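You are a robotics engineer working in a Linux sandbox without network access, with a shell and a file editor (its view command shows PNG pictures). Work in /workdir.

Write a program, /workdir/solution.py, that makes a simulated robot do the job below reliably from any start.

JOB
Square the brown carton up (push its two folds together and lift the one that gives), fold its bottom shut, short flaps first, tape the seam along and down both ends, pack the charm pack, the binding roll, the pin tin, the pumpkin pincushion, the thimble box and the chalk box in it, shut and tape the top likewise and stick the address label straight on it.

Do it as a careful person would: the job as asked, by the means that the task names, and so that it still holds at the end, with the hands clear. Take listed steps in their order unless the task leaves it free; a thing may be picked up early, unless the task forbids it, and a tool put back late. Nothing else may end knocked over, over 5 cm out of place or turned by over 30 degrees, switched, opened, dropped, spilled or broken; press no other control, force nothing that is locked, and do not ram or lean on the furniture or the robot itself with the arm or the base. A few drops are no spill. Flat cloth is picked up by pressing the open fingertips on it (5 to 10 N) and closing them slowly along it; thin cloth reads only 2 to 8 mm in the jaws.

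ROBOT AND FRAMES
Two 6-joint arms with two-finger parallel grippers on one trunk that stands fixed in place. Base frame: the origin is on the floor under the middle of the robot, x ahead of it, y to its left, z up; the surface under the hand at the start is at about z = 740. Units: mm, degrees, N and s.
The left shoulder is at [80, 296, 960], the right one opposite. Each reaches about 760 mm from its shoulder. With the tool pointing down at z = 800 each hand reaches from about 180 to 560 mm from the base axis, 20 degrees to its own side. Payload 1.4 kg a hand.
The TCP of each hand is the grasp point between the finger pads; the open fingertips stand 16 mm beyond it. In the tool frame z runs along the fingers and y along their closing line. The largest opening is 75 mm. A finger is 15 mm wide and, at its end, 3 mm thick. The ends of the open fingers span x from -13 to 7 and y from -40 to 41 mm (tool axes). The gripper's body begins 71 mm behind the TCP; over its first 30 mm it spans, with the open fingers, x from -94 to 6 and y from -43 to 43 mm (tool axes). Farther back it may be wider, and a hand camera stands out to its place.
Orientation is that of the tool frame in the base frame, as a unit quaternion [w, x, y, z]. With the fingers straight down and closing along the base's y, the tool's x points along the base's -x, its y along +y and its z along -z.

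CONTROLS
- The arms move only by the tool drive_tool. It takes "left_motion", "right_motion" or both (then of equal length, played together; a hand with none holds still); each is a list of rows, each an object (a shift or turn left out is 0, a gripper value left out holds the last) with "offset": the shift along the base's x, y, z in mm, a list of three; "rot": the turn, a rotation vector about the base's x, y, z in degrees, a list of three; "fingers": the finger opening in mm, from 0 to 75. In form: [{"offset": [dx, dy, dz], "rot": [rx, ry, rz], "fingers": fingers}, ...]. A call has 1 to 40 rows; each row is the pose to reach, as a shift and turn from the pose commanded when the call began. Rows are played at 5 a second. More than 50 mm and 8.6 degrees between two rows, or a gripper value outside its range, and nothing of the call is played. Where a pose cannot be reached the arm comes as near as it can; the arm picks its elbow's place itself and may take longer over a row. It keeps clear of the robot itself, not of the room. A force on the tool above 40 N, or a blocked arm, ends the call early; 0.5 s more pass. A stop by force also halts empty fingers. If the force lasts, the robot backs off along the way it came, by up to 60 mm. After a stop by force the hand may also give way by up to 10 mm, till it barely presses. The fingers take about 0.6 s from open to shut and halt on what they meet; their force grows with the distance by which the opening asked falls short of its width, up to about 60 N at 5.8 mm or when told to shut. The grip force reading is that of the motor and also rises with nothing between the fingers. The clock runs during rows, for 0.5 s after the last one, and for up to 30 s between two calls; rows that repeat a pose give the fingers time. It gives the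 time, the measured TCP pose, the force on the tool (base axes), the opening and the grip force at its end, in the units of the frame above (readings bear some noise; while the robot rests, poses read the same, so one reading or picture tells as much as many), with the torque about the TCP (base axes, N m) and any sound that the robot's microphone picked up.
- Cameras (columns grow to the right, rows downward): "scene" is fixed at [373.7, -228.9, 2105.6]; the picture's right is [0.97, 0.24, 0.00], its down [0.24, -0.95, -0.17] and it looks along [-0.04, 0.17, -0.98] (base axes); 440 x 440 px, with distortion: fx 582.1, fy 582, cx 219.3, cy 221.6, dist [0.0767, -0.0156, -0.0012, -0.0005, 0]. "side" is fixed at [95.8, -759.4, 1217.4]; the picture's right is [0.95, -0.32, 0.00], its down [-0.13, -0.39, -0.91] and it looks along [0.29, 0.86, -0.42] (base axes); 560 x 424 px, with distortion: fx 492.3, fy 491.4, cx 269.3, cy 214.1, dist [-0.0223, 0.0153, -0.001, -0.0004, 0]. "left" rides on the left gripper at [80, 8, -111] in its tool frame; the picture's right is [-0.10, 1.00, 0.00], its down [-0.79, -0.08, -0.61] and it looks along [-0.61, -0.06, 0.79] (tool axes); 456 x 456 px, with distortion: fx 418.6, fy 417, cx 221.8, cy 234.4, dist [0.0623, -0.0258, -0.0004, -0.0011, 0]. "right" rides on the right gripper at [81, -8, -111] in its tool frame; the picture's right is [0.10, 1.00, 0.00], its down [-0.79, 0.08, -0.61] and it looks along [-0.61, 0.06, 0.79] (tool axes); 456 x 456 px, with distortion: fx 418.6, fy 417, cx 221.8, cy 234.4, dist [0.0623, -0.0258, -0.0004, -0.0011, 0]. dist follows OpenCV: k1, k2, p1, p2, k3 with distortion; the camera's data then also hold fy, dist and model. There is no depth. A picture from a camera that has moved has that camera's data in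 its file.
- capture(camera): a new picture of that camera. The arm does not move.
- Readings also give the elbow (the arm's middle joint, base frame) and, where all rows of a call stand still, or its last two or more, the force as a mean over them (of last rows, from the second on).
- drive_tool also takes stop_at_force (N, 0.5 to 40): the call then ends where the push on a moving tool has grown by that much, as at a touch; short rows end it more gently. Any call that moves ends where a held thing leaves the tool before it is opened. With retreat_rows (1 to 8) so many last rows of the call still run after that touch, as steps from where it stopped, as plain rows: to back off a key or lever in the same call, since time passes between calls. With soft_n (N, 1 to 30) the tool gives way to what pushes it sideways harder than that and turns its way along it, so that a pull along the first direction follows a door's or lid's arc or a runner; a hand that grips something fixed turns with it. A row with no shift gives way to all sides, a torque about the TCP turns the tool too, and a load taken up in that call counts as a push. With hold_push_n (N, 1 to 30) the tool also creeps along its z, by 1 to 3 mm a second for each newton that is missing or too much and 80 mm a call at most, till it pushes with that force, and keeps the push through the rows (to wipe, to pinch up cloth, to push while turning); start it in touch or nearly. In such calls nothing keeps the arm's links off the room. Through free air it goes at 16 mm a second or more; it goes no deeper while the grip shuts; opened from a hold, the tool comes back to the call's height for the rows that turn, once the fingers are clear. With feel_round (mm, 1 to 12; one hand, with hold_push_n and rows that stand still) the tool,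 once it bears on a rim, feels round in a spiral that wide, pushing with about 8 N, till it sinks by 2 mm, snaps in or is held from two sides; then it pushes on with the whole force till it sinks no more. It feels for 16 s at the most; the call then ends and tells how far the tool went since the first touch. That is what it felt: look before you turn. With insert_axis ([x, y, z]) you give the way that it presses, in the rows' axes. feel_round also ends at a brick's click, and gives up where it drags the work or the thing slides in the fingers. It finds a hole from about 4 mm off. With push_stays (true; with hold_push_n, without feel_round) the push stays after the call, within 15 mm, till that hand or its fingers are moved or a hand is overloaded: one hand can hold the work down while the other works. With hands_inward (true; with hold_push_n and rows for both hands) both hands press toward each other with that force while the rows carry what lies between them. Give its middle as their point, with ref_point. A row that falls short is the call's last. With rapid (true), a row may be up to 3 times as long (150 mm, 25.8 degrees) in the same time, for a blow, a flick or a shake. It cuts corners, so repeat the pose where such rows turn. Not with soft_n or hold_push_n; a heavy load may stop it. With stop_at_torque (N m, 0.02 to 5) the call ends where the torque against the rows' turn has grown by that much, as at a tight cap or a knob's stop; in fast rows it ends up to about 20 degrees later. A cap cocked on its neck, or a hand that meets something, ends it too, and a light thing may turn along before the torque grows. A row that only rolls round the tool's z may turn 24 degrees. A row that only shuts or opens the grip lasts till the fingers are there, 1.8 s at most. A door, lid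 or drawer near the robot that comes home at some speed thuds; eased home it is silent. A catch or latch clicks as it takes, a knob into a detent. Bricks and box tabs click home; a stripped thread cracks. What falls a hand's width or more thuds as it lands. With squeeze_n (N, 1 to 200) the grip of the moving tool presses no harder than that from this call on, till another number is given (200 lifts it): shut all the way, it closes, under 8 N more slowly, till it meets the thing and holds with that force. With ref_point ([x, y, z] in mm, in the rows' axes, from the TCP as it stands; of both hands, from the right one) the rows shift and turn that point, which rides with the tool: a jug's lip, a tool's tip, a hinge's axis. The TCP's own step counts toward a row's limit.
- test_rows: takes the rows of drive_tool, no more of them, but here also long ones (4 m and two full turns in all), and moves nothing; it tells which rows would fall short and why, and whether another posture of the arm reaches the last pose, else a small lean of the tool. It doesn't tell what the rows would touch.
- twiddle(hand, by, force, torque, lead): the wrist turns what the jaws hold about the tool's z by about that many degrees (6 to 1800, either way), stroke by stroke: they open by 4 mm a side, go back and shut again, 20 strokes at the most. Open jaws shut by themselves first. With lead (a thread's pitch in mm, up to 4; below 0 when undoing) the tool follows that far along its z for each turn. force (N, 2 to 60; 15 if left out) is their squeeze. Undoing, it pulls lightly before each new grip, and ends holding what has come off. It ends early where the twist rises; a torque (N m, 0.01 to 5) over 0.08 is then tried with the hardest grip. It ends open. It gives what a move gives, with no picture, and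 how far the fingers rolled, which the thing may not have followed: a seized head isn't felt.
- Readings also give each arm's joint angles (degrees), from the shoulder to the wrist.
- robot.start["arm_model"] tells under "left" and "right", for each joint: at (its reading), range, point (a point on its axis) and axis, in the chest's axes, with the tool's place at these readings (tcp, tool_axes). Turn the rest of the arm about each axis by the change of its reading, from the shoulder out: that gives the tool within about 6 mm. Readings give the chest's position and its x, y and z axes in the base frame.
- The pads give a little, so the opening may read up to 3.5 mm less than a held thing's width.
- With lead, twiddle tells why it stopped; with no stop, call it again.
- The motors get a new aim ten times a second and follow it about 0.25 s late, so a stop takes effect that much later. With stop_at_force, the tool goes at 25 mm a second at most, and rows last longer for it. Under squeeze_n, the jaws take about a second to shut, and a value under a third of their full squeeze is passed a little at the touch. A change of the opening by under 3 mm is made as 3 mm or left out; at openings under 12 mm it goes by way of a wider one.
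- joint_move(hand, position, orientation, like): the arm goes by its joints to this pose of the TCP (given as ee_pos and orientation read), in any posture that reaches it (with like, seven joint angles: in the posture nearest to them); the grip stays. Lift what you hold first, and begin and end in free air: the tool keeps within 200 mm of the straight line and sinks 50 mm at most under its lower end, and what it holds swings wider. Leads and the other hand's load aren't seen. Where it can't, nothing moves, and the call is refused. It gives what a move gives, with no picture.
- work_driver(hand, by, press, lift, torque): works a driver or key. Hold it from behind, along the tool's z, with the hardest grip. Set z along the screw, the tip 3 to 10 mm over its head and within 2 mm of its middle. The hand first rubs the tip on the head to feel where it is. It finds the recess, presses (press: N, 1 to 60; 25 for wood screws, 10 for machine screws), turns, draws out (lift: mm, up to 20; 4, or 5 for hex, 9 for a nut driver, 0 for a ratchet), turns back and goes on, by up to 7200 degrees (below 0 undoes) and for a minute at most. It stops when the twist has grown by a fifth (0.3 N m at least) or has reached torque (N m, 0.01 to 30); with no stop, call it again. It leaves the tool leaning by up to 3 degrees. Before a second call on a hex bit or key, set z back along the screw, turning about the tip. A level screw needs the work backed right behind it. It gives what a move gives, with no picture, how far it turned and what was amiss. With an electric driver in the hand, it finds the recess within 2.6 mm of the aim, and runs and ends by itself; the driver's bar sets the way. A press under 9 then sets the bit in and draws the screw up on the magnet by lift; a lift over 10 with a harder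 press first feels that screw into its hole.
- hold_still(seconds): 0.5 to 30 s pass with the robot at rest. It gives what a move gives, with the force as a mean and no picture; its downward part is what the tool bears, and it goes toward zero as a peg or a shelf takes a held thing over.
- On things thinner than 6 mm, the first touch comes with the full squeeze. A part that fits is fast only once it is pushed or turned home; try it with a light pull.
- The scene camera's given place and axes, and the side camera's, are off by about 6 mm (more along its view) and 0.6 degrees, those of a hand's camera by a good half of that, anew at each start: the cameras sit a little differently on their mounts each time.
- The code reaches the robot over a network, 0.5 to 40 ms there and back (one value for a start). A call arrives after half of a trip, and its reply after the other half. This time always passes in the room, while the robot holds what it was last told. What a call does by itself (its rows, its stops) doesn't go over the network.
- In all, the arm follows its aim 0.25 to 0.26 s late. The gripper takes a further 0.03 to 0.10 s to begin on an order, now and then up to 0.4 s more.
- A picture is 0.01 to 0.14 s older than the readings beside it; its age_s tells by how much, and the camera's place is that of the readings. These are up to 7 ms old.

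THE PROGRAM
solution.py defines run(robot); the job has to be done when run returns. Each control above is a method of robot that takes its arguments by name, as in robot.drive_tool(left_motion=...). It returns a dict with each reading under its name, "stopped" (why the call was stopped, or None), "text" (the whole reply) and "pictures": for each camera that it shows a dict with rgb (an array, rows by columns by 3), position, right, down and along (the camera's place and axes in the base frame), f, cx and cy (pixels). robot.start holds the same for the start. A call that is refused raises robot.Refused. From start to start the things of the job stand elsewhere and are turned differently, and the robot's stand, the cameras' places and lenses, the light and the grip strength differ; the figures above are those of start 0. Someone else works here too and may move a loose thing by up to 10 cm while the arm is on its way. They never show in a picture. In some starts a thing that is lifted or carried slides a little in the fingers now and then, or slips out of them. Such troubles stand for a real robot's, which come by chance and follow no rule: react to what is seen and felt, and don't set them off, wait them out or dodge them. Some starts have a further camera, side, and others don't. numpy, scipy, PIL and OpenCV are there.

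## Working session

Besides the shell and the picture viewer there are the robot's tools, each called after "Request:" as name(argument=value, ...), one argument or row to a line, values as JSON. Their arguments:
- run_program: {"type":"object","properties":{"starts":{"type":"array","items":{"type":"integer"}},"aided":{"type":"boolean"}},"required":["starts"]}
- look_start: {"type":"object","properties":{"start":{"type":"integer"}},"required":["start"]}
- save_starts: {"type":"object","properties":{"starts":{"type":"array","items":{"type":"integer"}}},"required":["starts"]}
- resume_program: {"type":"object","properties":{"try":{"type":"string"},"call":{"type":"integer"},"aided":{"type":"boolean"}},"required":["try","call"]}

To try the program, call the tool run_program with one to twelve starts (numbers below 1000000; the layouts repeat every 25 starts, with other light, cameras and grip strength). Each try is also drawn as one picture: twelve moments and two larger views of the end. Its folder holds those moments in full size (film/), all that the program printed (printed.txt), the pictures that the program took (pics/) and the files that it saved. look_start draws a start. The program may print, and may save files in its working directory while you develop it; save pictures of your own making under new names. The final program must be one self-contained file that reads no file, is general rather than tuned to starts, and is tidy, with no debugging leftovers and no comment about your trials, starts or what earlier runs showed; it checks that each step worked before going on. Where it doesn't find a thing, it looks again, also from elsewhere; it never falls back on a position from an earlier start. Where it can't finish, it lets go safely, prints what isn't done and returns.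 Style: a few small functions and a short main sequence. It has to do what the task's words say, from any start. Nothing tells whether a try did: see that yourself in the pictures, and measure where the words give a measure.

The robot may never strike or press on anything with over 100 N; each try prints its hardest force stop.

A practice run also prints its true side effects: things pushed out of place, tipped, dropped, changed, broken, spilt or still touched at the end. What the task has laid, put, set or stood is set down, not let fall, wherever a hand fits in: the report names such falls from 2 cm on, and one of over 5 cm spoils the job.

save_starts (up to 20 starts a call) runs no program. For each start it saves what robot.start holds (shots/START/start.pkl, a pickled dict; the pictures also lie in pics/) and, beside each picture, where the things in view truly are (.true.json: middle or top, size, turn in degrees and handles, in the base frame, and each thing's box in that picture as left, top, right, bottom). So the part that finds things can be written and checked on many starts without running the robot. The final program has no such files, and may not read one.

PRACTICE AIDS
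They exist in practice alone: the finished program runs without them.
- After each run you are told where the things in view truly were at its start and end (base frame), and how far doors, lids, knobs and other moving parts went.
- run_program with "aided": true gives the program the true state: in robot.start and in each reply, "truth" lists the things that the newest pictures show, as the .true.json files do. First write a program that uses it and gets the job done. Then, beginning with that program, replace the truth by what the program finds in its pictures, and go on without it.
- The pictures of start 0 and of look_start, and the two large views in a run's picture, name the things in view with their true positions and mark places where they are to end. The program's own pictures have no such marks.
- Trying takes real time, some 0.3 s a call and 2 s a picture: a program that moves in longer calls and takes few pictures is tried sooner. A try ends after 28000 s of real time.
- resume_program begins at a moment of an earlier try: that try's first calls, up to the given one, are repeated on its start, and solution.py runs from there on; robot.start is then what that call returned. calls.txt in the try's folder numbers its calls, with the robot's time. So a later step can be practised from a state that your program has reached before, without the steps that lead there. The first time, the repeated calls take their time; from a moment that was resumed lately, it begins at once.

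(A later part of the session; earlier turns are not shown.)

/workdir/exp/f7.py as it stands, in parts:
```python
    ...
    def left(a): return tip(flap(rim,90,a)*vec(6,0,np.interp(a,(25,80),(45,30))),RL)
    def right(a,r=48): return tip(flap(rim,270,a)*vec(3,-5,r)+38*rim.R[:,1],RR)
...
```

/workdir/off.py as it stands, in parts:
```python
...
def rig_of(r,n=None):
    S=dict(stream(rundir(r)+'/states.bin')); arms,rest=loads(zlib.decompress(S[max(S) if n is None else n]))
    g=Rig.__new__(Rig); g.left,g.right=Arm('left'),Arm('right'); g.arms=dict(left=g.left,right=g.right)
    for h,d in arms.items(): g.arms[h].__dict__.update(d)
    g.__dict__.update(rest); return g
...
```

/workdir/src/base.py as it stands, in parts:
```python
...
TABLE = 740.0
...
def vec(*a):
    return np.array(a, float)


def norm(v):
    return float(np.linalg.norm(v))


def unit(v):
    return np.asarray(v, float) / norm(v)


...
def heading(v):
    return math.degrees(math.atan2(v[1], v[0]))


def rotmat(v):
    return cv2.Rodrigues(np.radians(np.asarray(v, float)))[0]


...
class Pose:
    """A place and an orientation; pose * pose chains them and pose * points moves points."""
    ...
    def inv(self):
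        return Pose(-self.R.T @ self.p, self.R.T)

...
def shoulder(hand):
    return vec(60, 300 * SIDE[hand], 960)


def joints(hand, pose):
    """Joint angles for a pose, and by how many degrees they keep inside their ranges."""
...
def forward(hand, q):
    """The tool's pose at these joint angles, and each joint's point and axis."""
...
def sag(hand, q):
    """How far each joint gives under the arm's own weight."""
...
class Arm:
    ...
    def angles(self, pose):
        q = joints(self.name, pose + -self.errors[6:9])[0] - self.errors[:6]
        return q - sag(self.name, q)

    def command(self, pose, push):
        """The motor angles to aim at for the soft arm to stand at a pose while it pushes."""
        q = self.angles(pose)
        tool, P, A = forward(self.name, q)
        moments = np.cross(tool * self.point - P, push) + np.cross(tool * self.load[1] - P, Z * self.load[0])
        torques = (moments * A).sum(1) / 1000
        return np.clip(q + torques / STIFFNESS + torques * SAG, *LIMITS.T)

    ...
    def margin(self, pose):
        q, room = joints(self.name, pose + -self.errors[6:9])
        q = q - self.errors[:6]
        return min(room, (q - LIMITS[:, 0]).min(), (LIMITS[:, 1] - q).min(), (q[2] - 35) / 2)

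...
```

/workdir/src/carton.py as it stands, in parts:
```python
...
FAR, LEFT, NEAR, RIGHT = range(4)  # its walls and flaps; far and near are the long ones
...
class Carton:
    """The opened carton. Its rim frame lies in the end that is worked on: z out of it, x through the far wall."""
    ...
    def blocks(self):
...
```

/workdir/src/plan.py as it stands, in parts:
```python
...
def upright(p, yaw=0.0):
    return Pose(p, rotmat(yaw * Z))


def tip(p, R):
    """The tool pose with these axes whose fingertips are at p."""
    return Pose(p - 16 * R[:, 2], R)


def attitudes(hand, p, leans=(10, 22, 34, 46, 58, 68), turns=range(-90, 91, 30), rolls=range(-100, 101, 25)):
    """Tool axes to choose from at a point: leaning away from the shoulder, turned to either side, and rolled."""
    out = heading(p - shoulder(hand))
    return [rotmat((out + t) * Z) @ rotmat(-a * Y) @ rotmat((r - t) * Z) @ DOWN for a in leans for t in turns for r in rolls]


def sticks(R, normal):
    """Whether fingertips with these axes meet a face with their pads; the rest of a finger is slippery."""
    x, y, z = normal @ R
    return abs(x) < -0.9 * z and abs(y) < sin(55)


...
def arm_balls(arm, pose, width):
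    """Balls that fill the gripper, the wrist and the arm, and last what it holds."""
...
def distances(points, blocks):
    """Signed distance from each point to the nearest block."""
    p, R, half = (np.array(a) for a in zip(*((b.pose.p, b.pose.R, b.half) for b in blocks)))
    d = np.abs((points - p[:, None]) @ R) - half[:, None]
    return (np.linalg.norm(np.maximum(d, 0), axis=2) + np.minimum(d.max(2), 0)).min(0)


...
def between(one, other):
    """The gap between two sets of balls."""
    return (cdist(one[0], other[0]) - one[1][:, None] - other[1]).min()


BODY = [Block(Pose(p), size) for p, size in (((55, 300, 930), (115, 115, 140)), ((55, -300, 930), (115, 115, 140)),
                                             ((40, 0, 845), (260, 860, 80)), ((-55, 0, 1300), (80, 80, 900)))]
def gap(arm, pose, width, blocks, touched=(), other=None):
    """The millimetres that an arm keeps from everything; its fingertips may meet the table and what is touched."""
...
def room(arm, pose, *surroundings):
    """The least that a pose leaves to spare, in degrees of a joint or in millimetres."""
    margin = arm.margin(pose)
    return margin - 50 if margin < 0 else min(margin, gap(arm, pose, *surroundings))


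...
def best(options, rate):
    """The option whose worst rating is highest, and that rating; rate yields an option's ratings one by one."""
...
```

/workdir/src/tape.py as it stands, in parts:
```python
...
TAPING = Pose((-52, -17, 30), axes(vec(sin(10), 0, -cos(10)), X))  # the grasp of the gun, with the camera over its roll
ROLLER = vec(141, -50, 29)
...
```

```bash
cd /workdir && cat src/things.py; cat src/sight.py
```

```text
# ---------------------------------------------------------------- the things on the table

RED = like((1.1, 0.1, 0), (0.62, 0.3, 9))
SLATE = like((0.11, 0.3, -0.8), (0.13, 0.22, 1.0))
WHITE = like((0.17, 0.17, 0.65), (0.17, 0.25, 0.7))
PALETTE = dict(table=(0, 0.02, -0.1), teal=(-0.36, 0.06, -0.1), green=(0, -0.45, -0.3), grey=(0.12, 0.23, -0.1),
               white=(0.19, 0.13, 0.5), tan=(0.28, -0.14, 0), purple=(0.46, 0.58, -0.8), pink=(0.5, 0.11, 0),
               orange=(0.66, -0.46, -0.2), red=(1.15, 0.14, -0.9))
REACH = np.any([np.linalg.norm((GRID - shoulder(hand))[..., :2], axis=2) < 800 for hand in SIDE], axis=0)
ROUND = np.array([(cos(a), sin(a), z) for z in (-1, 1) for a in range(0, 360, 30)])
SQUARE = np.tile(CUBE, (3, 1))
PLUMP = np.array([(r * cos(a), r * sin(a), z) for r, z in ((0.65, -1), (1, -0.5), (1, 0.25), (0.6, 0.85)) for a in range(0, 360, 30)])
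GOODS = {  # form, size, and the percentages of its colours
    "pumpkin pincushion": (PLUMP, (51, 51, 32), dict(orange=92, green=4, tan=4)),
    "chalk box": (CUBE, (66, 42, 20), dict(white=54, pink=23, red=23)),
    "thimble box": (CUBE, (36, 36, 32), dict(purple=40, white=38, grey=14, table=8)),
    "binding roll": (ROUND, (52, 52, 38), dict(green=44, tan=40, table=13, white=3)),
    "charm pack": (CUBE, (55, 55, 24), dict(tan=48, grey=31, white=21)),
    "pin tin": (ROUND, (50, 50, 21), dict(white=48, table=21, grey=19, teal=12))}


def placed(numbers):
    """The frame on the table at an x, a y and a yaw."""
    return upright((*numbers[:2], TABLE), numbers[2])


def part(form, centre, size):
    return form * np.array(size) / 2 + centre


def rigid(*parts):
    """The shape of a thing that is made of these convex parts."""
    return lambda numbers: placed(numbers) * np.array(parts)


FLAT = rigid(part(CUBE, (0, 70, 3), (242, 200, 6)), part(CUBE, (0, -70, 10), (242, 200, 5)), part(CUBE, (0, 0, 4), (234, 338, 6)))
GUN = rigid(part(SQUARE, (-90.5, -17, 29), (127, 22, 30)), part(ROUND, (34, 10, 54), (72, 72, 2)))
LABEL = rigid(part(CUBE, (0, 0, 75), (90, 56, 0.4)))
BULK = dict(  # the centres and sizes of the blocks that each thing fills
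    carton=[((0, 0, 6), (242, 340, 12))],
    gun=[((-90, -17, 29), (128, 24, 30)), ((34, 10, 29), (108, 80, 58)), ((34, 10, 29), (80, 108, 58)), ((117, -22, 28), (76, 82, 56))],
    label=[((37.5, 0, 38), (118, 120, 76)), ((0, 0, 75), (90, 56, 2))],
    **{name: [(size[2] / 2 * Z, size)] for name, (_, size, _) in GOODS.items()})


def bulk(name, frame):
    return [Block(frame * Pose(centre), size) for centre, size in BULK[name]]


def note(g, name, frame):
    g.frames[name], g.things[name] = frame, bulk(name, frame)
    g.homes.setdefault(name, frame)
    return frame


def solids(blocks):
    return [block.corners for block in blocks]


def filled(colours):
    """The tone of anything but bare table, with each edge halfway up its blur."""
    apart = np.linalg.norm((colours - np.float32((0, 0.01, -0.1))) / np.float32((0.085, 0.16, 1.6)), axis=2)
    tones = np.clip(2.5 * (apart / np.maximum(1, 0.42 * cv2.dilate(apart, disc(3))) - 1), -1, 1)
    return cv2.morphologyEx(tones, cv2.MORPH_CLOSE, disc(2))


def card(colours):
    """The tone of brown card, from its dark inside to its grey sheen."""
    warmth = colours[..., 0] + 0.45 * colours[..., 1]
    return np.min([3 - np.abs(warmth - 0.32) / 0.06, 2.6 - 20 * colours[..., 1] - 5 * colours[..., 2].clip(0.2, None) + 1], axis=0).clip(-1, 1)


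def likeness(views, mix, height, radius, hidden):
    """For each place on the table, how well the colours round it match a mix, up to 1."""
    shares = 1e-3
    for view in views:
        colours = view.sample(view.colours, GRID + height * Z).reshape(-1, 3)
        nearest = cdist(colours, list(PALETTE.values()), "sqeuclidean", w=(1, 1, 0.02)).argmin(1).reshape(GRID.shape[:2])
        shares = shares + np.eye(len(PALETTE))[nearest] * view.shows(GRID + height * Z, hidden)[..., None]
    shares = np.abs(cv2.filter2D(shares, -1, disc(radius // 4)))
    return np.sqrt(shares / shares.sum(2, keepdims=True)) @ np.sqrt([mix.get(colour, 0) / 100 for colour in PALETTE])


def map_table(g, views):
    """Notes where the table is, and as clutter whatever else stands on it; what is large and white is a leaning board."""
    bare, white, seen = False, False, False
    for view in views:
        bare |= view.sample(view.free & (filled(view.colours) < 0), GRID) > 0.5
        white |= view.sample(view.free & (WHITE(view.colours) > 0), GRID) > 0.5
        seen |= view.shows(GRID, solids(g.blocks("clutter") + BODY[2:3]), 4) > 0.99
    wide = cv2.morphologyEx(np.uint8(bare), cv2.MORPH_OPEN, disc(2))
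    _, numbers, stats, _ = cv2.connectedComponentsWithStats(wide)
    g.table = cv2.fillConvexPoly(0 * wide, cv2.convexHull(cv2.findNonZero(wide * (stats[numbers, 4] > 500))), 1)
    lumps = cv2.morphologyEx((seen & ~bare) * cv2.erode(g.table, disc(2)), cv2.MORPH_OPEN, disc(2))
    _, numbers, stats, _ = cv2.connectedComponentsWithStats(lumps)
    boards = lumps * (np.bincount(numbers.ravel(), white.ravel()) > 500 + 0.5 * stats[:, 4])[numbers]
    heights = np.where(boards, np.minimum(np.cumsum(boards, 0) // 8 + 1, 5) * 56, 40 * lumps)
    g.things["clutter"] = []
    for height in np.unique(heights)[1:]:
        level = cv2.morphologyEx(np.uint8(heights == height), cv2.MORPH_OPEN, disc(2))
        for contour in cv2.findContours(level, cv2.RETR_EXTERNAL, cv2.CHAIN_APPROX_SIMPLE)[0]:
            centre, size, yaw = cv2.minAreaRect(np.float32(GRID[contour[..., 1], contour[..., 0], :2]))
            g.things["clutter"].append(Block(placed((*centre, yaw)) + height / 2 * Z, (*size, height)))


def find(g, views, name, tone, shape, height, yaws, within=True):
    """The x, y and yaw of a thing, or None if the pictures do not show it."""
    hidden = solids(g.blocks(name, "clutter"))
    numbers, rating = spot(views, tone, shape, height, yaws, hidden, g.table & REACH & within)
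    numbers, contrast = fit(views, tone, shape, numbers, (6, 6, 8 * (len(yaws) > 1)), hidden, 0.6)
    log(name, numbers, "%.2f %.2f" % (rating, contrast))
    return numbers if rating > 0.2 and contrast > 0.15 else None


def find_flat(g, views):
    """The frame of the flat carton, with y toward the fold where its short panel lies on top."""
    numbers = find(g, views, "carton", card, FLAT, 8, range(-90, 90, 6))
    if numbers is not None:
        slots = np.array([[(x, y + d, 10) for x in (-105, -85, -65, 65, 85, 105) for y in (30, -30)] for d in range(-6, 7)])
        darkest = views[0].sample(views[0].colours[..., 2], placed(numbers) * slots).min(0).reshape(-1, 2).mean(0)
        return note(g, "carton", placed(numbers + 180 * Z * darkest.argmin()))


def find_gun(g, views):
    """The frame of the tape gun, with x from its handle to its roller."""
    numbers = find(g, views, "gun", RED, GUN, 48, range(0, 360, 8))
    if numbers is not None:
        return note(g, "gun", placed(numbers))


def find_label(g, views):
    """The frame under the label, with x from its free end onto the feeder."""
    likely = likeness(views, dict(grey=50, white=50), 75, 50, solids(g.blocks("label", "clutter"))) > 0.75
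    numbers = find(g, views, "label", WHITE, LABEL, 75, range(0, 180, 8), likely)
    if numbers is not None:
        ends = placed(numbers) * np.array([[(x, y, 75) for x in (70, -70)] for y in range(-50, 51, 10)])
        slate = sum(view.sample(SLATE(view.colours) * view.free, ends).sum(0) for view in views)
        return note(g, "label", placed(numbers + 180 * Z * slate.argmax()))


def find_good(g, views, name):
    """The frame under one of the goods."""
    form, size, mix = GOODS[name]
    likely = likeness(views, mix, 16, 26, solids(g.blocks(*GOODS, "clutter"))) * (g.table & REACH)
    yaws = range(0, 180, 10) if form is CUBE else (0,)
    numbers = find(g, views, name, filled, rigid(part(form, size[2] / 2 * Z, size)), size[2] / 2, yaws, likely > max(0.85, likely.max() - 0.03))
    if numbers is not None:
        return note(g, name, placed(numbers))


FINDERS = dict(carton=find_flat, gun=find_gun, label=find_label, **{name: functools.partial(find_good, name=name) for name in GOODS})


def take_stock(g, views):
    """Notes the frames of all things, with None for those that the pictures do not show."""
    map_table(g, views)
    g.homes = {}
    g.frames = {name: finder(g, views) for name, finder in FINDERS.items()}
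    map_table(g, views)


def locate(g, name, hands=SIDE):
    """Looks for a thing where it was last seen, then from other sides and all over the table; gives its frame."""
    table = GRID[g.table & REACH > 0]
    last = table.mean(0) if g.frames[name] is None else g.frames[name].p
    views = []
    for point, turn in [(last, 0), (last, 40), *((vec(table[:, 0].min() + 200, y, TABLE), 0) for y in (200, -100, -400))]:
        views += look(g, point, SIDE if views else hands, turn)
        frame = FINDERS[name](g, views)
        if frame is not None:
            return frame
    raise Failed(f"the {name} is not to be seen")


def on_table(g, points):
    i, j = np.int32((points - GRID[0, 0])[:, :2].T / 4 + 0.5)
    return g.table[i.clip(0, len(GRID) - 1), j.clip(0, GRID.shape[1] - 1)].all()


def clearance(g, blocks, brink=0):
    """For each place, the mm to the nearest block, or to so far beyond the table's edge."""
    free = cv2.dilate(g.table, disc(brink // 4))
    for solid in solids(blocks):
        cv2.fillConvexPoly(free, cv2.convexHull(np.int32((solid - GRID[0, 0])[:, 1::-1] / 4 + 0.5)), 0)
    return 4 * cv2.distanceTransform(free, cv2.DIST_L2, 5)


def away(point):
    """For each place, the mm along the table to a point."""
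    return np.linalg.norm(GRID[..., :2] - point[:2], axis=2)


def touch_table(g, hand):
    """Sets a hand's fingertips on a free place of the table; gives the arm and its joint angles there."""
    arm = g.arms[hand]
    handy = np.minimum(clearance(g, g.blocks()), 60) - np.abs(away(shoulder(hand)) - 390) / 6 - np.abs(GRID[..., 1]) / 20
    place = GRID.reshape(-1, 3)[handy.argmax()]
    pose, _ = best((tip(place, R) for R in attitudes(hand, place, (10, 25, 40))), lambda p: [room(arm, p, 0, g.blocks())])
    travel(g, hand, pose + 60 * Z, 0)
    g.move(**{hand: pose + 20 * Z})
    hanging = arm.lag[2]
    for depth in range(-10, 40, 5):
        g.move(speed=25, **{hand: pose + -depth * Z})
        if arm.lag[2] < hanging - 12:
            touch = arm, arm.q
            g.move(**{hand: pose + 100 * Z})
            travel(g, hand, PARK[hand], 75)
            return touch
    raise Failed(f"the {hand} hand does not feel the table")


def get_ready(g):
    """Calibrates the arms and the cameras, and finds the things."""
    views = survey(g)
    pairs = matches(views)
    calibrate(g, views, pairs)
    take_stock(g, views)
    g.play({hand: [(PARK[hand], 0 * Z)] for hand in SIDE})
    calibrate(g, views, pairs, [touch_table(g, hand) for hand in SIDE])
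    take_stock(g, views)


# ---------------------------------------------------------------- pictures

def disc(radius):
    return cv2.getStructuringElement(cv2.MORPH_ELLIPSE, (2 * radius + 1,) * 2)


class View:
    """A picture, with where its camera and the arms stood."""

    def __init__(self, g, name):
        if name in SIDE:
            g.wait(0.5)
        picture = g.robot.capture(camera=name)["pictures"][name]
        self.name, self.rgb = name, np.asarray(picture["rgb"], np.uint8)
        self.lens = np.array([[picture["f"], 0, picture["cx"]], [0, picture.get("fy", picture["f"]), picture["cy"]], [0, 0, 1]])
        self.dist = np.array(picture.get("dist", np.zeros(5)), float)
        axes_given = Rotation.from_matrix(np.column_stack([picture[k] for k in ("right", "down", "along")]))
        self.mount = (g.arms[name].read.inv() if name in SIDE else Pose()) * Pose(picture["position"], axes_given.as_matrix())
        self.stood = {hand: (arm.q, arm.width) for hand, arm in g.arms.items()}
        self.place(g)
        self.mask(g)

    def place(self, g):
        """Puts the camera where it truly is."""
        arm = g.arms.get(self.name)
        carrier, errors = (arm.true(self.stood[arm.name][0]), arm.errors[9:]) if arm else (Pose(), g.errors)
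        self.pose = carrier * Pose(self.mount.p + errors[:3], rotmat(errors[3:]) @ self.mount.R)

    def mask(self, g):
        """Marks the pixels that the robot leaves in sight and that have the table behind them."""
        free = np.ones(self.rgb.shape[:2], np.uint8)
        if g.table is not None:
            rays = (self.rays(np.dstack(np.indices(free.shape)[::-1])) @ self.pose.R.T).reshape(*free.shape, 3)
            ground = self.pose.p + rays * (TABLE - self.pose.p[2]) / np.minimum(rays[..., 2:], -0.01)
            free = cv2.remap(g.table, np.float32((ground - GRID[0, 0])[..., 1::-1] / 4), None, cv2.INTER_NEAREST)
        for hand, (q, width) in self.stood.items():
            points, radii = arm_balls(g.arms[hand], g.arms[hand].true(q), width)
            for pixel, radius, depth in zip(self.pixels(points), radii, (points - self.pose.p) @ self.pose.R[:, 2]):
                if depth > radius + 25:
                    spare = 4 if hand == self.name else 15
                    cv2.circle(free, pixel.astype(int), int(self.lens[0, 0] * (radius + spare) / depth), 0, -1)
        self.free = free > 0
        if self.name in SIDE:
            self.free[int(0.84 * len(free)):] = False

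    def pixels(self, points):
        p = (np.asarray(points, float) - self.pose.p) @ self.pose.R
        xy = np.clip(p[..., :2] / np.maximum(p[..., 2:], 1), -20, 20)
        r = np.minimum((xy * xy).sum(-1, keepdims=True), 1)
        k1, k2, p1, p2, k3 = self.dist
        xy = xy * (1 + r * (k1 + r * (k2 + r * k3)) + 2 * xy @ vec([p2], [p1])) + r * vec(p2, p1)
        return xy * self.lens.diagonal()[:2] + self.lens[:2, 2]

    def rays(self, pixels):
        """Directions through pixels, in the camera's axes."""
        xy = cv2.undistortPoints(np.asarray(pixels, float).reshape(-1, 1, 2), self.lens, self.dist).reshape(-1, 2)
        rays = np.column_stack([xy, np.ones(len(xy))])
        return rays / np.linalg.norm(rays, axis=1, keepdims=True)

    def colours(self):
        """For each pixel the logarithms of red and of blue over green, and of brightness, less those of the table."""
        light = np.log(cv2.GaussianBlur(self.rgb.astype(np.float32), (0, 0), 0.6) + 2)
        colours = np.dstack([light[..., ::2] - light[..., 1:2], light[..., 1]])
        table = vec(-0.13, -0.34, 4.6)
        green = colours[(np.abs(colours - table) < (0.1, 0.15, 0.9)).all(2)]
        return colours - np.float32(np.median(green, 0) if len(green) > 2000 else table)

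    def outline(self, solids, spare=0):
        """The pixels that convex solids cover, and so many more round them."""
        covered = np.zeros(self.free.shape, np.uint8)
        for solid in solids:
            cv2.fillConvexPoly(covered, cv2.convexHull(np.int32(self.pixels(solid) * 16)), 1, shift=4)
        return cv2.dilate(covered, disc(spare)) > 0

    def sample(self, image, points):
        """What an image laid over this picture holds at a grid of points."""
        return cv2.remap(image.astype(np.float32), self.pixels(points).astype(np.float32), None, cv2.INTER_LINEAR)

    def shows(self, points, hidden, spare=1):
        """Which of a grid of points are in sight past the robot and some solids."""
        return self.sample(self.free & ~self.outline(hidden, spare), points)


def look(g, point, hands=SIDE, turn=0, distance=380):
    """Pictures of a point from above and from the hands, each from its own side or from so many degrees further round."""
    views = []
    for hand in hands:
        arm, surroundings = g.arms[hand], (g.blocks(), (), partner(g, hand))
        lens, sight = vec(80, 0, -111), vec(-sin(30), 0, cos(30))
        wanted = rotmat((heading(point - shoulder(hand)) + turn - 12 * SIDE[hand]) * Z) @ vec(cos(48), 0, -sin(48))

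        def rate(pose):
            nearer = distance - norm(pose * lens - point)
            yield 25 - 16 * norm(pose.R @ sight - wanted) - nearer / 15 - norm(joints(hand, pose)[0] - arm.motors) / 40
            yield room(arm, pose, 75, *surroundings)

        options = [Pose(point - R @ (far * sight + lens), R) for far in range(distance, 280, -50) for R in attitudes(hand, point, range(20, 96, 15))]
        travel(g, hand, best(options, rate)[0], None if len(arm.held) else 75)
        views.append(View(g, hand))
        arm.idle = True
    return [View(g, "scene")] + views


def like(sample, tolerances):
    """A tone: it rates colours from 1 near a sample down to -1 beyond the tolerances."""
    return lambda colours: np.clip(2.5 * (1 - np.linalg.norm((colours - np.float32(sample)) / np.float32(tolerances), axis=2)), -1, 1)


GRID = np.dstack([*np.mgrid[100:1000:4.0, -900:500:4.0], np.full((225, 350), TABLE)])  # the table's plane


def spot(views, tone, shape, height, yaws, hidden=(), within=True):
    """Where on the table a shape stands out best in a tone, as x, y and yaw, and how well, up to 1."""
    total, count = -0.3, 0.3
    for view in views:
        shown = view.shows(GRID + height * Z, hidden)
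        total, count = total + shown * tone(view.sample(view.colours, GRID + height * Z)), count + shown
    ratings = []
    for yaw in yaws:
        stamp = np.zeros((111, 111), np.float32)
        for solid in shape((0, 0, yaw)):
            cv2.fillConvexPoly(stamp, cv2.convexHull(np.int32(solid[:, 1::-1] / 4 + 55.5)), 1)
        ring = cv2.dilate(stamp, disc(4)) - cv2.dilate(stamp, disc(1))
        ratings.append(np.where(within, cv2.filter2D(total / count, -1, stamp / stamp.sum() - ring / ring.sum()) / 2, -1))
    k, i, j = np.unravel_index(np.argmax(ratings), np.shape(ratings))
    return vec(*GRID[i, j, :2], yaws[k]), ratings[k][i, j]


class Pane:
    """The part of a picture round some solids, as a tone at an even scale."""

    def __init__(self, view, tone, solids, hidden, margin, grain):
        points = np.concatenate(solids)
        size = max(100, (points.mean(0) - view.pose.p) @ view.pose.R[:, 2]) / view.lens[0, 0]
        pixels, end = view.pixels(points), np.array(view.free.shape[::-1])
        self.low = np.clip(pixels.min(0) - margin / size, 0, end - 4).astype(int)
        high = np.clip(pixels.max(0) + margin / size, self.low + 4, end).astype(int)
        self.view, self.zoom = view, size / grain
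        tones = (tone(view.colours) * (view.free & ~view.outline(hidden, 1)))[self.low[1]:high[1], self.low[0]:high[0]]
        self.tones = cv2.resize(np.float32(tones), None, fx=self.zoom, fy=self.zoom)

    def cover(self, solids):
        covered = np.zeros(self.tones.shape, np.uint8)
        for corners in np.int32(((self.view.pixels(solids) - self.low + 0.5) * self.zoom - 0.5) * 16):
            cv2.fillConvexPoly(covered, cv2.convexHull(corners), 1, shift=4)
        return covered

    def score(self, solids):
        covered = self.cover(solids)
        return cv2.mean(self.tones, covered)[0] * cv2.countNonZero(covered)

    def sides(self, solids):
        """The sum and the count of the tones seen just inside an outline, and of those just outside it."""
        covered = self.cover(solids)
        bands = [self.tones[band] for band in (covered > cv2.erode(covered, disc(5)), covered < cv2.dilate(covered, disc(5)))]
        return np.array([(band.sum(), np.count_nonzero(band)) for band in bands])


def fit(views, tone, shape, start, spread, hidden=(), grain=1.0):
    """The numbers near start with which a shape's outline best covers a tone, and its contrast there, up to 1."""
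    start, spread = np.array(start, float), np.array(spread, float)
    panes = [Pane(view, tone, shape(start), hidden, 25 + 3 * spread[0], grain) for view in views]
    panes = sorted(panes, key=lambda pane: -pane.sides(shape(start))[1, 1] / max(pane.zoom, 1))[:4]
    rng, middle, scatter = np.random.default_rng(0), np.zeros(len(start)), np.eye(len(start))
    for _ in range(10 + 3 * np.count_nonzero(spread)):
        steps = rng.multivariate_normal(0 * middle, scatter, 24)
        scores = [sum(pane.score(solids) for pane in panes) - 5 * x @ x for x in middle + steps for solids in [shape(start + x * spread)]]
        steps = steps[np.argsort(scores)[-6:]]
        middle, scatter = middle + steps.mean(0), 0.6 * scatter + 0.4 * steps.T @ steps / 6
    numbers = start + middle * spread
    sums, counts = sum(pane.sides(shape(numbers)) for pane in panes).T
    return numbers, sums / (counts + 50) @ (0.5, -0.5)


# ---------------------------------------------------------------- calibration

SURVEY = {
    "left": ((-25, 0, 135, 70, 40, 5), (10, 30, 85, 80, 35, 25), (30, -25, 150, 10, 75, 95), (20, 10, 80, 65, 80, 80),
             (40, -20, 105, 75, 100, 25), (25, 5, 130, -15, 90, -100), (45, -10, 150, -10, 125, -95), (25, 30, 60, 80, 95, -90)),
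    "right": ((0, 30, 95, 75, 40, 40), (-25, -5, 135, 35, 35, 65), (10, -15, 125, 30, 100, 95), (50, -25, 110, 75, 95, 60),
              (30, 20, 115, 15, 145, -80), (20, 0, 145, -20, 130, -95), (30, -20, 130, 30, 85, -80), (-20, 25, 60, 70, 75, -100))}


def features(view):
    """Rays to the distinct spots of a picture, and their descriptors."""
    grey = cv2.cvtColor(view.rgb, cv2.COLOR_RGB2GRAY)
    sift = cv2.SIFT_create(contrastThreshold=0.012 * grey.mean() / 100)
    spots, codes = sift.detectAndCompute(grey, view.free.astype(np.uint8))
    if len(spots) < 3:
        return np.tile(Z, (3, 1)), np.zeros((3, 128))
    return view.rays(np.array([s.pt for s in spots]) - 0.25), np.sqrt(codes / codes.sum(1, keepdims=True))


def matches(views):
    """For each spot seen in two pictures, the numbers of both and its ray in each."""
    found = []
    for (i, (rays, codes)), (j, (others, theirs)) in itertools.combinations(enumerate(map(features, views)), 2):
        apart = cdist(codes, theirs)
        nearest, (first, second) = apart.argmin(1), np.sort(apart, 1)[:, :2].T
        good = np.flatnonzero((first < np.minimum(0.75 * second, 0.5)) & (apart.argmin(0)[nearest] == np.arange(len(codes))))
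        found += [((i, j), (rays[k], others[nearest[k]])) for k in good if len(good) >= 4]
    if len(found) < 50:
        raise Failed("the cameras show too little to calibrate the arms")
    return [np.array(column) for column in zip(*found)]


def calibrate(g, views, pairs, touches=()):
    """Finds the errors of arms and cameras that make matching rays meet and put the touches on the table."""
    numbers, rays = pairs
    spread = np.array(([0.7] * 3 + [3] * 3 + [15] * 3 + [3] * 3 + [0.3] * 3) * 2 + [6] * 3 + [0.5] * 3)

    def misses(errors):
        g.left.errors, g.right.errors, g.errors = np.split(errors, [15, 30])
        for view in views:
            view.place(g)
        p, R = (np.array(a)[numbers] for a in zip(*((v.pose.p, v.pose.R) for v in views)))
        d = np.einsum("nkij,nkj->nki", R, rays)
        normals = np.cross(p[:, 1:] - p[:, :1], d)
        heights = [lowest(arm.true(q), 0) - TABLE for arm, q in touches]
        return np.append(420 * (normals[:, 0] * d[:, 1]).sum(1) / np.linalg.norm(normals, axis=(1, 2)), heights)

    errors = np.concatenate([g.left.errors, g.right.errors, g.errors])
    for scale in (2, 1, 1) if touches else (40, 40, 20, 20, 10, 10, 5, 5, 3, 2, 2, 1, 1):
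        miss = misses(errors)
        slopes = np.column_stack([(misses(errors + step) - miss) / 0.01 for step in 0.01 * np.eye(36)])
        weights = np.where(np.arange(len(miss)) < len(rays), (scale + miss ** 2 / scale) ** -2, 1)
        errors = errors - np.linalg.solve(slopes.T * weights @ slopes + np.diag(spread ** -2), slopes.T * weights @ miss + errors / spread ** 2)
    agreeing = (np.abs(misses(errors)) < 1).sum()
    for view in views:
        view.mask(g)
    for arm in g.arms.values():
        arm.goal = arm.true(joints(arm.name, arm.aim)[0])
    return agreeing


def survey(g):
    """Pictures from above and from many postures of both arms."""
    g.play({hand: [(arm.pose + 40 * Z, 0 * Z), (PARK[hand], 0 * Z)] for hand, arm in g.arms.items()}, dict(left=75, right=75))
    views = [View(g, "scene")]
    for postures in zip(*SURVEY.values()):
        g.play({hand: [(forward(hand, q)[0], 0 * Z)] for hand, q in zip(SURVEY, postures)})
        views += [View(g, hand) for hand in SIDE]
    return views
```

```bash
cd /workdir && ls runs/087_start3/film; cat crop; cat mock.py | head -80; cat feas.py | head -40
```

```text
00_873s.png
01_873s.png
02_873s.png
03_921s.png
04_921s.png
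05_921s.png
06_921s.png
07_921s.png
08_921s.png
09_947s.png
10_947s.png
11_947s.png
#!/usr/bin/env python3
# crop glob x y w h scale cols : crops of the newest run's pictures -> v/a.png
import sys,glob,os,cv2,numpy as np
os.chdir('/workdir'); R=sorted(glob.glob('runs/*/'),key=os.path.getmtime)[-1]
x,y,w,h=map(int,sys.argv[2:6]); s=float(sys.argv[6]); c=int(sys.argv[7]); skip=int(sys.argv[8]) if len(sys.argv)>8 else 1
o=[]; cv2.imwrite('v/a.png',np.zeros((8,8,3),'uint8'))
for f in sorted(glob.glob(R+'pics/'+sys.argv[1]+'.png'))[skip:]:
    i=cv2.resize(cv2.imread(f)[y:y+h,x:x+w],None,fx=s,fy=s,interpolation=cv2.INTER_CUBIC if s>1 else cv2.INTER_AREA); i=(255*(i/255)**.7).astype('uint8')
    cv2.putText(i,f.split('/')[-1][:-4],(3,12),0,.4,(0,255,255)); o.append(i)
while len(o)%c:o.append(o[0]*0)
cv2.imwrite('v/a.png',np.vstack([np.hstack(o[i:i+c]) for i in range(0,len(o),c)]))
# kinematic stand-in for the robot: follows the rows exactly, stops at the table
exec(open('/workdir/off.py').read())
class Mock:
    class Refused(Exception): pass
    def __init__(s,n):
        s.start=pickle.load(open(f'/workdir/shots/{n%25}/start.pkl','rb')); s.t=0; s.calls=0; s.shots=0
        s.aim={h:Pose(s.start[h+'_ee_pos'],Rotation.from_quat(np.roll(s.start[h+'_orientation'],-1)).as_matrix()) for h in SIDE}; s.w={h:75. for h in SIDE}
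        s.mount={h:s.aim[h].inv()*Pose(p['position'],np.column_stack([p[k] for k in('right','down','along')])) for h in SIDE for p in[s.start['pictures'][h]]}
    def reply(s):
        r=dict(t=s.t,stopped=None,text='t: \nheard: rip, snap' if getattr(s,'noisy',0) else 't:',pictures={}); s.calls+=1
        for h,a in s.aim.items():
            a=a+Z*max(0,TABLE-lowest(DEV.g.arms[h].true(joints(h,a)[0]),0)) if DEV.g else a
            r.update({h+'_ee_pos':a.p,h+'_orientation':np.roll(Rotation.from_matrix(a.R).as_quat(),1),h+'_wrist_force':[0,0,0],h+'_gripper_width':s.w[h]})
        return r
    def drive_tool(s,**k):
        n={len(k[h+'_motion']) for h in SIDE if h+'_motion' in k}; assert len(n)==1 and 1<=max(n)<=40,n; s.t+=.5+.2*max(n)
        for h in SIDE:
            a=s.aim[h]
            for row in k.get(h+'_motion',[]):
                b=Pose(a.p+row['offset'],rotmat(row['rot'])@a.R); d=b.gap(s.aim[h]); assert d[0]<50 and d[1]<8.6,d
                s.aim[h]=b; s.w[h]=row.get('fingers',s.w[h]); assert 0<=s.w[h]<=75
        return s.reply()
    def joint_move(s,**k): return s.reply()
    def hold_still(s,seconds): s.t+=seconds; return s.reply()
    def capture(s,camera):
        r=dict(text='t:',stopped=None); p=dict(s.start['pictures'][camera]); s.shots+=1
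        if camera in SIDE: c=s.aim[camera]*s.mount[camera]; p.update(position=c.p,right=c.R[:,0],down=c.R[:,1],along=c.R[:,2])
        r['pictures']={camera:p}; return r
def layout(s):
    os.makedirs('/tmp/m%d'%os.getpid(),exist_ok=True); os.chdir('/tmp/m%d'%os.getpid()); DEV.g=None; DEV.n=0; m=Mock(s); g=Rig(m); os.chdir('/workdir')
    d=pickle.load(open('v/layouts.pkl','rb'))[s]; e,l=d.pop('edge'); F={n:placed(v) for n,v in d.items()}
    g.table=np.uint8((GRID[...,0]>e)&(GRID[...,1]<l)&(GRID[...,0]<e+700))
    g.things={n:[Block(F[n]*Pose(z[2]/2*Z),z)] for n,(_,z,_) in GOODS.items()}
    g.things.update(carton=[Block(F['carton']*Pose(6*Z),(242,340,12))],gun=bulk('gun',F['gun']),label=[Block(F['label']*Pose((37.5,0,38)),(118,120,76)),Block(F['label']*Pose(75*Z),(90,56,2))],
      clutter=[Block(Pose((e+436+32*k,l-490,TABLE+28*(k+1))),(32,420,56*(k+1))) for k in range(5)]+[Block(Pose((e+204,l-945,TABLE+20)),(290,170,40))])
    g.play({h:[(PARK[h],0*Z)] for h in SIDE}); return g,F,m
def draw(g,tag='',arms=True,r=3.4):
    im=np.full((int(760/r),int(1150/r),3),40,'uint8'); P=lambda p:np.int32((vec(400,860)-np.asarray(p)[...,1::-1])/r)
    cv2.fillConvexPoly(im,cv2.convexHull(P(GRID[g.table>0])),(70,100,70))
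    for n,bs in g.things.items():
        for b in bs: cv2.polylines(im,[cv2.convexHull(P(b.corners))],1,dict(clutter=(150,150,150),gun=(255,60,60),carton=(255,170,60),label=(255,255,255)).get(n,(255,255,0)))
    for h,a in g.arms.items():
        cv2.circle(im,P(shoulder(h)),5,(0,200,255),-1)
        if arms:
            for p,k in zip(*arm_balls(a,a.pose,a.width)): cv2.circle(im,P(p),int(k/r),(0,200,255) if h=='left' else (200,120,255))
    cv2.putText(im,str(tag),(2,14),0,.5,(255,255,255)); return im
# feasibility of the fixed-attitude moves over work spots
import sys
a=sys.argv; sys.argv=['','pass','0']
exec(open('/workdir/dry.py').read().split('ims=[]')[0])
def travel(g,hand,goal,width=None):
    import inspect
    arm=g.arms[hand]; who=inspect.stack(0)[1].function
    if who!='park':
        v=min(arm.margin(goal),gap(arm,goal,width or arm.width,g.blocks(),(),partner(g,hand)))
        if v<2: log('TIGHT',who,'go'+hand[0],float(v))
    arm.idle=False; arm.goal=goal; arm.push=0*Z; arm.aim=forward(hand,arm.command(goal,0*Z))[0]; g.robot.r.aim[hand]=arm.aim
    if width is not None: g.robot.r.w[hand]=width
    g.note(g.robot.r.reply()); o=g.arms[OTHER[hand]]
    if o.idle and who!='park': park(g,o.name)
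def track(g,c,*a,**k): park(g); return believe(g,c)
def keep(g): pass
def job(xyw):
    global OUT
    OUT=[]; g,F,m=layout(4); m.noisy=1; g.things={}; p=vec(*xyw[:2],TABLE); g.spot=upright(p,heading(shoulder('left')-p)-96+xyw[2]); res=[]
    for foot in(0,90):
        c=Carton(g.spot,foot=foot); believe(g,c.but(rim=g.spot+c.height*Z)); OUT=[]
        for s in SHUTTING: s[0](g,*s[1:])
        r=g.right; r.point=TAPING.inv()*ROLLER; r.held=lining(bulk('gun',TAPING.inv())); r.load=4.3,TAPING.inv()*vec(24,-5,29)
        hold_seam(g); lay_tape(g); r.point=FINGERTIPS; r.held=r.held[:0]; r.load=0,0*Z; park(g)
        res+=[(v,('T' if foot else 'B')+t[5:].rsplit(' ',1)[0]) for v,t in OUT if t.startswith('TIGHT')]
    return res
P=list(itertools.product((420,440,460,490),(-215,-190,-165,-140),(-5,0,5))); R=multiprocessing.Pool(2).map(job,P)
keys=sorted({k for r in R for v,k in r if v<-1})
for k in keys:
    V=np.array([min([9]+[v for v,t in r if t==k]) for r in R]).reshape(4,4,3)
    print(k,' | '.join('%d: '%x+' '.join('%d[%s]'%(y,','.join('%d'%v if v<0 else '' for v in vs)) for y,vs in zip((215,190,165,140),row) if vs.min()<-1) for x,row in zip((420,440,460,490),V) if row.min()<-1))
```

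View /workdir/runs/087_start3/film.png

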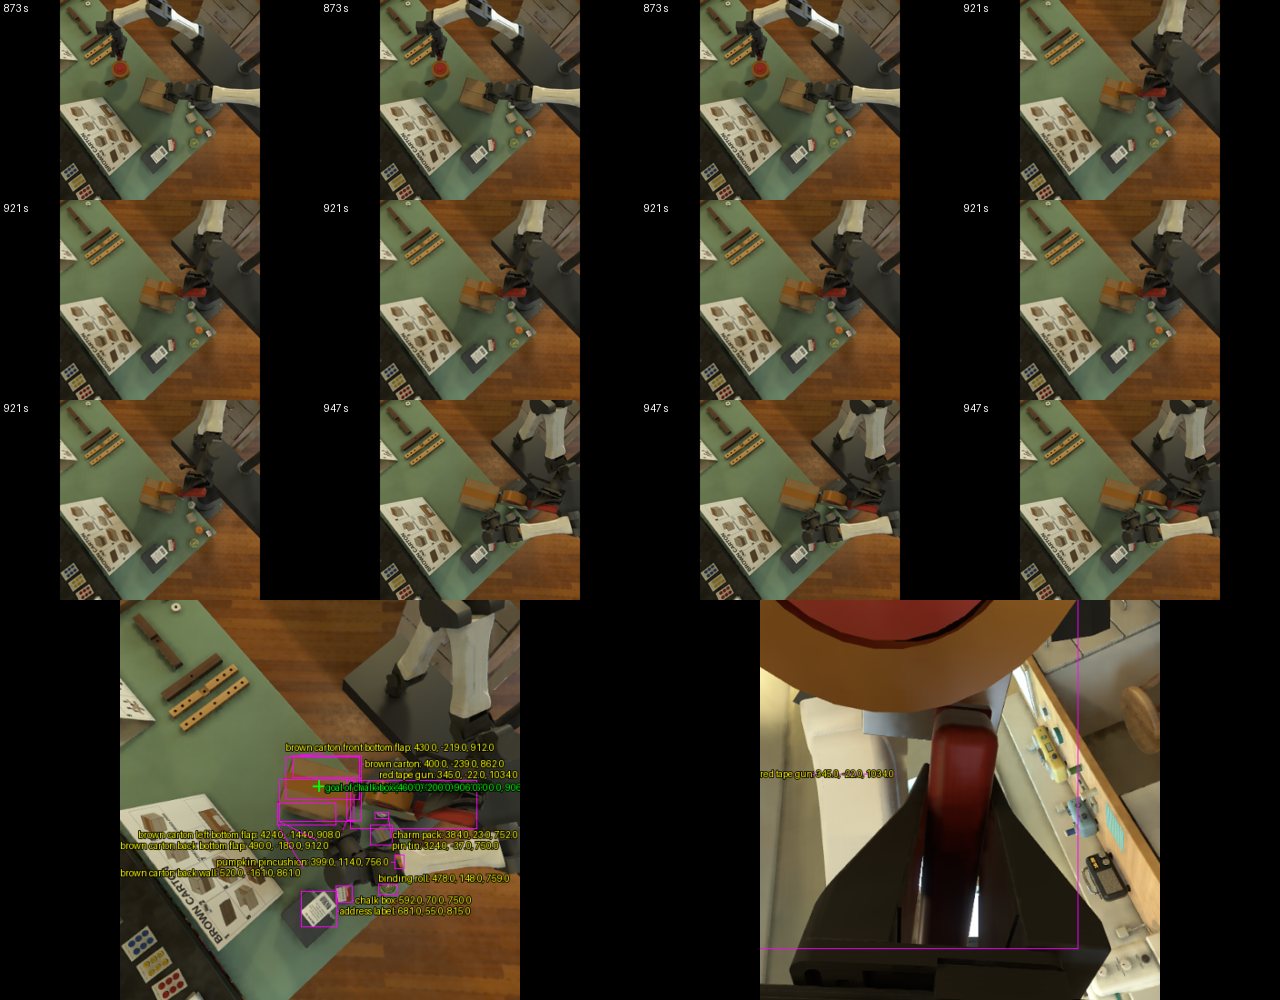

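```bash
cd /workdir && cat > /tmp/a.py <<'E'
exec(open('/workdir/off.py').read())
for n in (458,459,460,461):
    g=rig_of('087_3',n); r=g.carton.rim.inv(); L=g.left
    T,P,A=forward('left',L.q+L.errors[:6]+sag('left',L.q)); P=P+L.errors[6:9]
    gun=g.right.pose*TAPING.inv()
    d=unit(P[3]-P[2]); up=np.cross(d,A[2]); up*=np.sign(up[2]); fx=rotmat(13.76*A[2])@d; 
    a,b=P[3]-245*fx,P[3]
    H=np.array([gun*vec(u,v,z) for u in(-154,-120,-80) for v in(-28,-6) for z in(14,44)])
    def seg(p,a,b): t=np.clip((p-a)@(b-a)/norm(b-a)**2,0,1); return norm(p-a-t*(b-a)),t
    print(n,'elbow',r*P[2],'knee',r*a,'J4',r*P[3],'J5',r*P[4],'handle',r*(gun*vec(-154,-17,29)),'offset axis',min(seg(h,a,b) for h in H),'straight',min(seg(h,P[2],P[3]) for h in H))
print(L.errors, g.right.errors, gun.p, heading(g.carton.rim.R[:,1]), g.carton.rim.p, r*shoulder('left'))
E
python3 /tmp/a.py; python3 -c "
import cv2
i=cv2.imread('/workdir/runs/087_start3/film/11_947s.png');print(i.shape)
h,w=i.shape[:2]; a=i[int(.25*h):int(.85*h),int(.35*w):]; a=(255*(a/255)**.6).astype('uint8'); cv2.imwrite('/workdir/v/a.png',cv2.resize(a,None,fx=800/a.shape[1],fy=800/a.shape[1],interpolation=cv2.INTER_CUBIC))"
```

```text
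458 elbow [ 48.5 415.9 200.2] knee [ 56.4 400.1 257.6] J4 [161.5 190.9 185.7] J5 [178.7 156.5 122.5] handle [ 10.  327.9 189.1] offset axis (74.91837773221438, np.float64(0.288997161511049)) straight (60.78031599461263, np.float64(0.25595977633598443))
459 elbow [ 48.3 416.2 200.7] knee [ 56.3 400.2 258. ] J4 [161.3 191.2 185.3] J5 [178.6 156.7 122.1] handle [  2.2 338.5 197.3] offset axis (75.24659459488977, np.float64(0.23124736050896436)) straight (61.093821186718955, np.float64(0.2066190825875225))
460 elbow [ 48.3 416.2 200.8] knee [ 56.3 400.2 258. ] J4 [161.3 191.3 184.9] J5 [178.7 156.6 121.8] handle [ 16.3 351.1 185.1] offset axis (68.60299838280164, np.float64(0.22789758581304126)) straight (47.761047497950955, np.float64(0.2250616546528798))
461 elbow [ 48.3 416.2 200.8] knee [ 56.3 400.2 258. ] J4 [161.3 191.3 184.9] J5 [178.7 156.6 121.8] handle [ 16.5 352.7 187.4] offset axis (66.73871701358763, np.float64(0.2197989001055495)) straight (46.24736316768422, np.float64(0.18592149837335795))
[ 0.2 -0.4  0.4  1.4  1.6 -0.5  2.7 -3.4  4.  -3.6 -2.9  0.9 -0.   0.1  0.1] [ 0.1 -0.2 -0.3  4.   0.1 -1.4 12.6  2.3  0.3  2.7 -0.4 -1.6  0.3 -0.1 -0. ] [ 366.5   -7.5 1036.8] 122.8166225695115 [ 452.8 -200.3  912. ] [-59.  633.3  48. ]
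(400, 640, 3)
```

View /workdir/v/a.png

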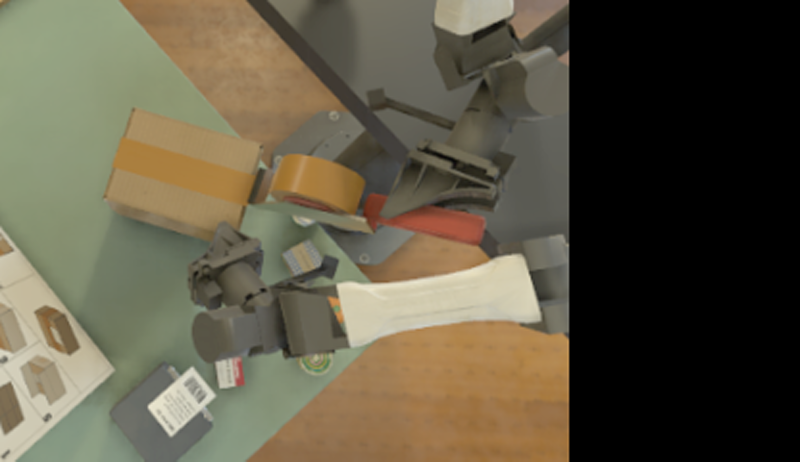

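```bash
cd /workdir
cat > /tmp/a.py <<'E'
exec(open('/workdir/off.py').read())
import multiprocessing
g=rig_of('087_3',458); r=g.carton.rim
def elbow(arm,pose):
    return forward(arm.name,arm.angles(pose))[1][2]+arm.errors[6:9]
def cmd(arm,pose,push): return forward(arm.name,arm.command(pose,push))[0]
g2=rig_of('087_3',460)
pose=g2.right.goal+r.R@(0.9*vec(11,10,6)); c=cmd(g2.right,pose,0*Z); B=arm_balls(g2.right,c,22); n=len(B[0])-len(g2.right.held)
e=forward('left',joints('left',g2.left.aim)[0])[1][2]
print('refused gap',between([b[:n] for b in B],arm_balls(g2.left,g2.left.aim,0)),'elbow dist',(np.linalg.norm(B[0][:n]-e,axis=1)-B[1][:n]).min())
c=g2.right.aim; B=arm_balls(g2.right,c,22); print('ok gap',between([b[:n] for b in B],arm_balls(g2.left,g2.left.aim,0)),'elbow dist',(np.linalg.norm(B[0][:n]-e,axis=1)-B[1][:n]).min())
g.left.errors[:]=0; g.right.errors[:]=0
def rol(rim,along,height,turn,yaw): 
    R = rotmat(yaw*Z)@rotmat(turn * X) @ np.column_stack([-Z, -Y, -X])
    return rim * Pose((0, along, height), R) * Pose(-ROLLER) * TAPING
def job(a):
    (x,y),h,off,turn,yaw=a
    p=vec(x,y,TABLE); rim=upright(p+h*Z,heading(shoulder('left')-p)+off); c=Carton(rim,0,(90,)*4,90*(h<150)); blocks=c.blocks()
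    st=[((60,14),(0,0,-7)),((122,17),(0,0,0)),((123,-10),(0,0,0)),((115,-55),(0,-6.5,0))]
    P=[rol(rim,*s,turn,yaw) for s,_ in st]; C=[cmd(g.right,q,rim.R@f) for q,(_,f) in zip(P,st)]
    way=[np.concatenate(k) for k in zip(*[arm_balls(g.right,q,22) for q in P])]
    rm=min(min(g.right.margin(q) for q in P),min(gap(g.right,q,22,[]) for q in P),min((distances(arm_balls(g.right,q,22)[0][:56],BODY)-arm_balls(g.right,q,22)[1][:56]).min() for q in C))
    options = [tip(rim * vec(55, 72, 3), R) for R in attitudes("left", rim.p, range(20, 66, 9), range(-90, 16, 15)) if sticks(R, Z)]
    def rate(pose):
        yield 3*room(g.left, pose, 0, (), blocks)+20
        yield between([a[16:] for a in arm_balls(g.left, pose, 0)], way)
        yield (np.linalg.norm(way[0]-elbow(g.left,pose),axis=1)-way[1]).min()-78
    pose,rating=best(options,rate)
    return rm,rating,pose.R[:,2]@rim.R
S=[(420,-190),(446,-190),(446,-150),(480,-215),(480,-150)]
with multiprocessing.Pool(2) as pool:
  for off,turn,yaw in [(-97,-58,0),(-97,-52,0),(-97,-58,8),(-97,-52,8),(-92,-58,0),(-92,-52,0),(-92,-54,5),(-88,-54,0),(-97,-70,0),(-97,-80,0)]:
    R=pool.map(job,[(s,h,off,turn,yaw) for h in(172,104) for s in S])
    print(off,turn,yaw,' '.join('%d/%d'%x[:2] for x in R),R[1][2]*10)
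E
python3 /tmp/a.py
```

```text
refused gap 33.97817773026743 elbow dist 79.41639982606755
ok gap 44.7436246914567 elbow dist 89.45625608420863
-97 -58 0 29/0 35/0 35/0 30/0 35/0 16/11 17/7 20/17 13/0 18/8 [-3.2 -7.6 -5.6]
-97 -52 0 32/6 34/6 38/6 30/6 39/6 22/10 22/8 25/12 19/12 23/9 [-3.2 -7.6 -5.6]
-97 -58 8 28/9 26/9 32/9 22/9 31/9 13/28 11/23 14/29 7/16 12/25 [-3.2 -7.6 -5.6]
-97 -52 8 27/17 26/21 32/14 23/14 31/19 19/25 18/24 20/27 15/20 18/24 [-5.1 -6.5 -5.6]
-92 -58 0 29/10 28/10 34/10 23/10 32/10 7/30 13/26 16/30 8/17 13/28 [-3.9 -7.3 -5.6]
-92 -52 0 29/19 28/23 33/17 24/17 32/20 14/28 19/27 21/30 16/29 19/27 [-5.7 -6.1 -5.6]
-92 -54 5 24/27 23/30 28/25 19/20 27/28 12/39 14/38 16/39 11/31 14/39 [-5.7 -6.1 -5.6]
-88 -54 0 24/32 22/34 28/30 19/23 26/33 5/42 14/42 16/42 11/38 14/42 [-6.1 -5.7 -5.6]
-97 -70 0 24/0 22/-4 25/7 18/-9 23/-1 -8/26 -8/22 -8/26 -8/0 -8/26 [-5.1 -6.5 -5.6]
-97 -80 0 12/19 10/15 13/27 6/-7 12/15 -52/27 -53/27 -53/29 -54/15 -53/27 [-5.1 -6.5 -5.6]
```

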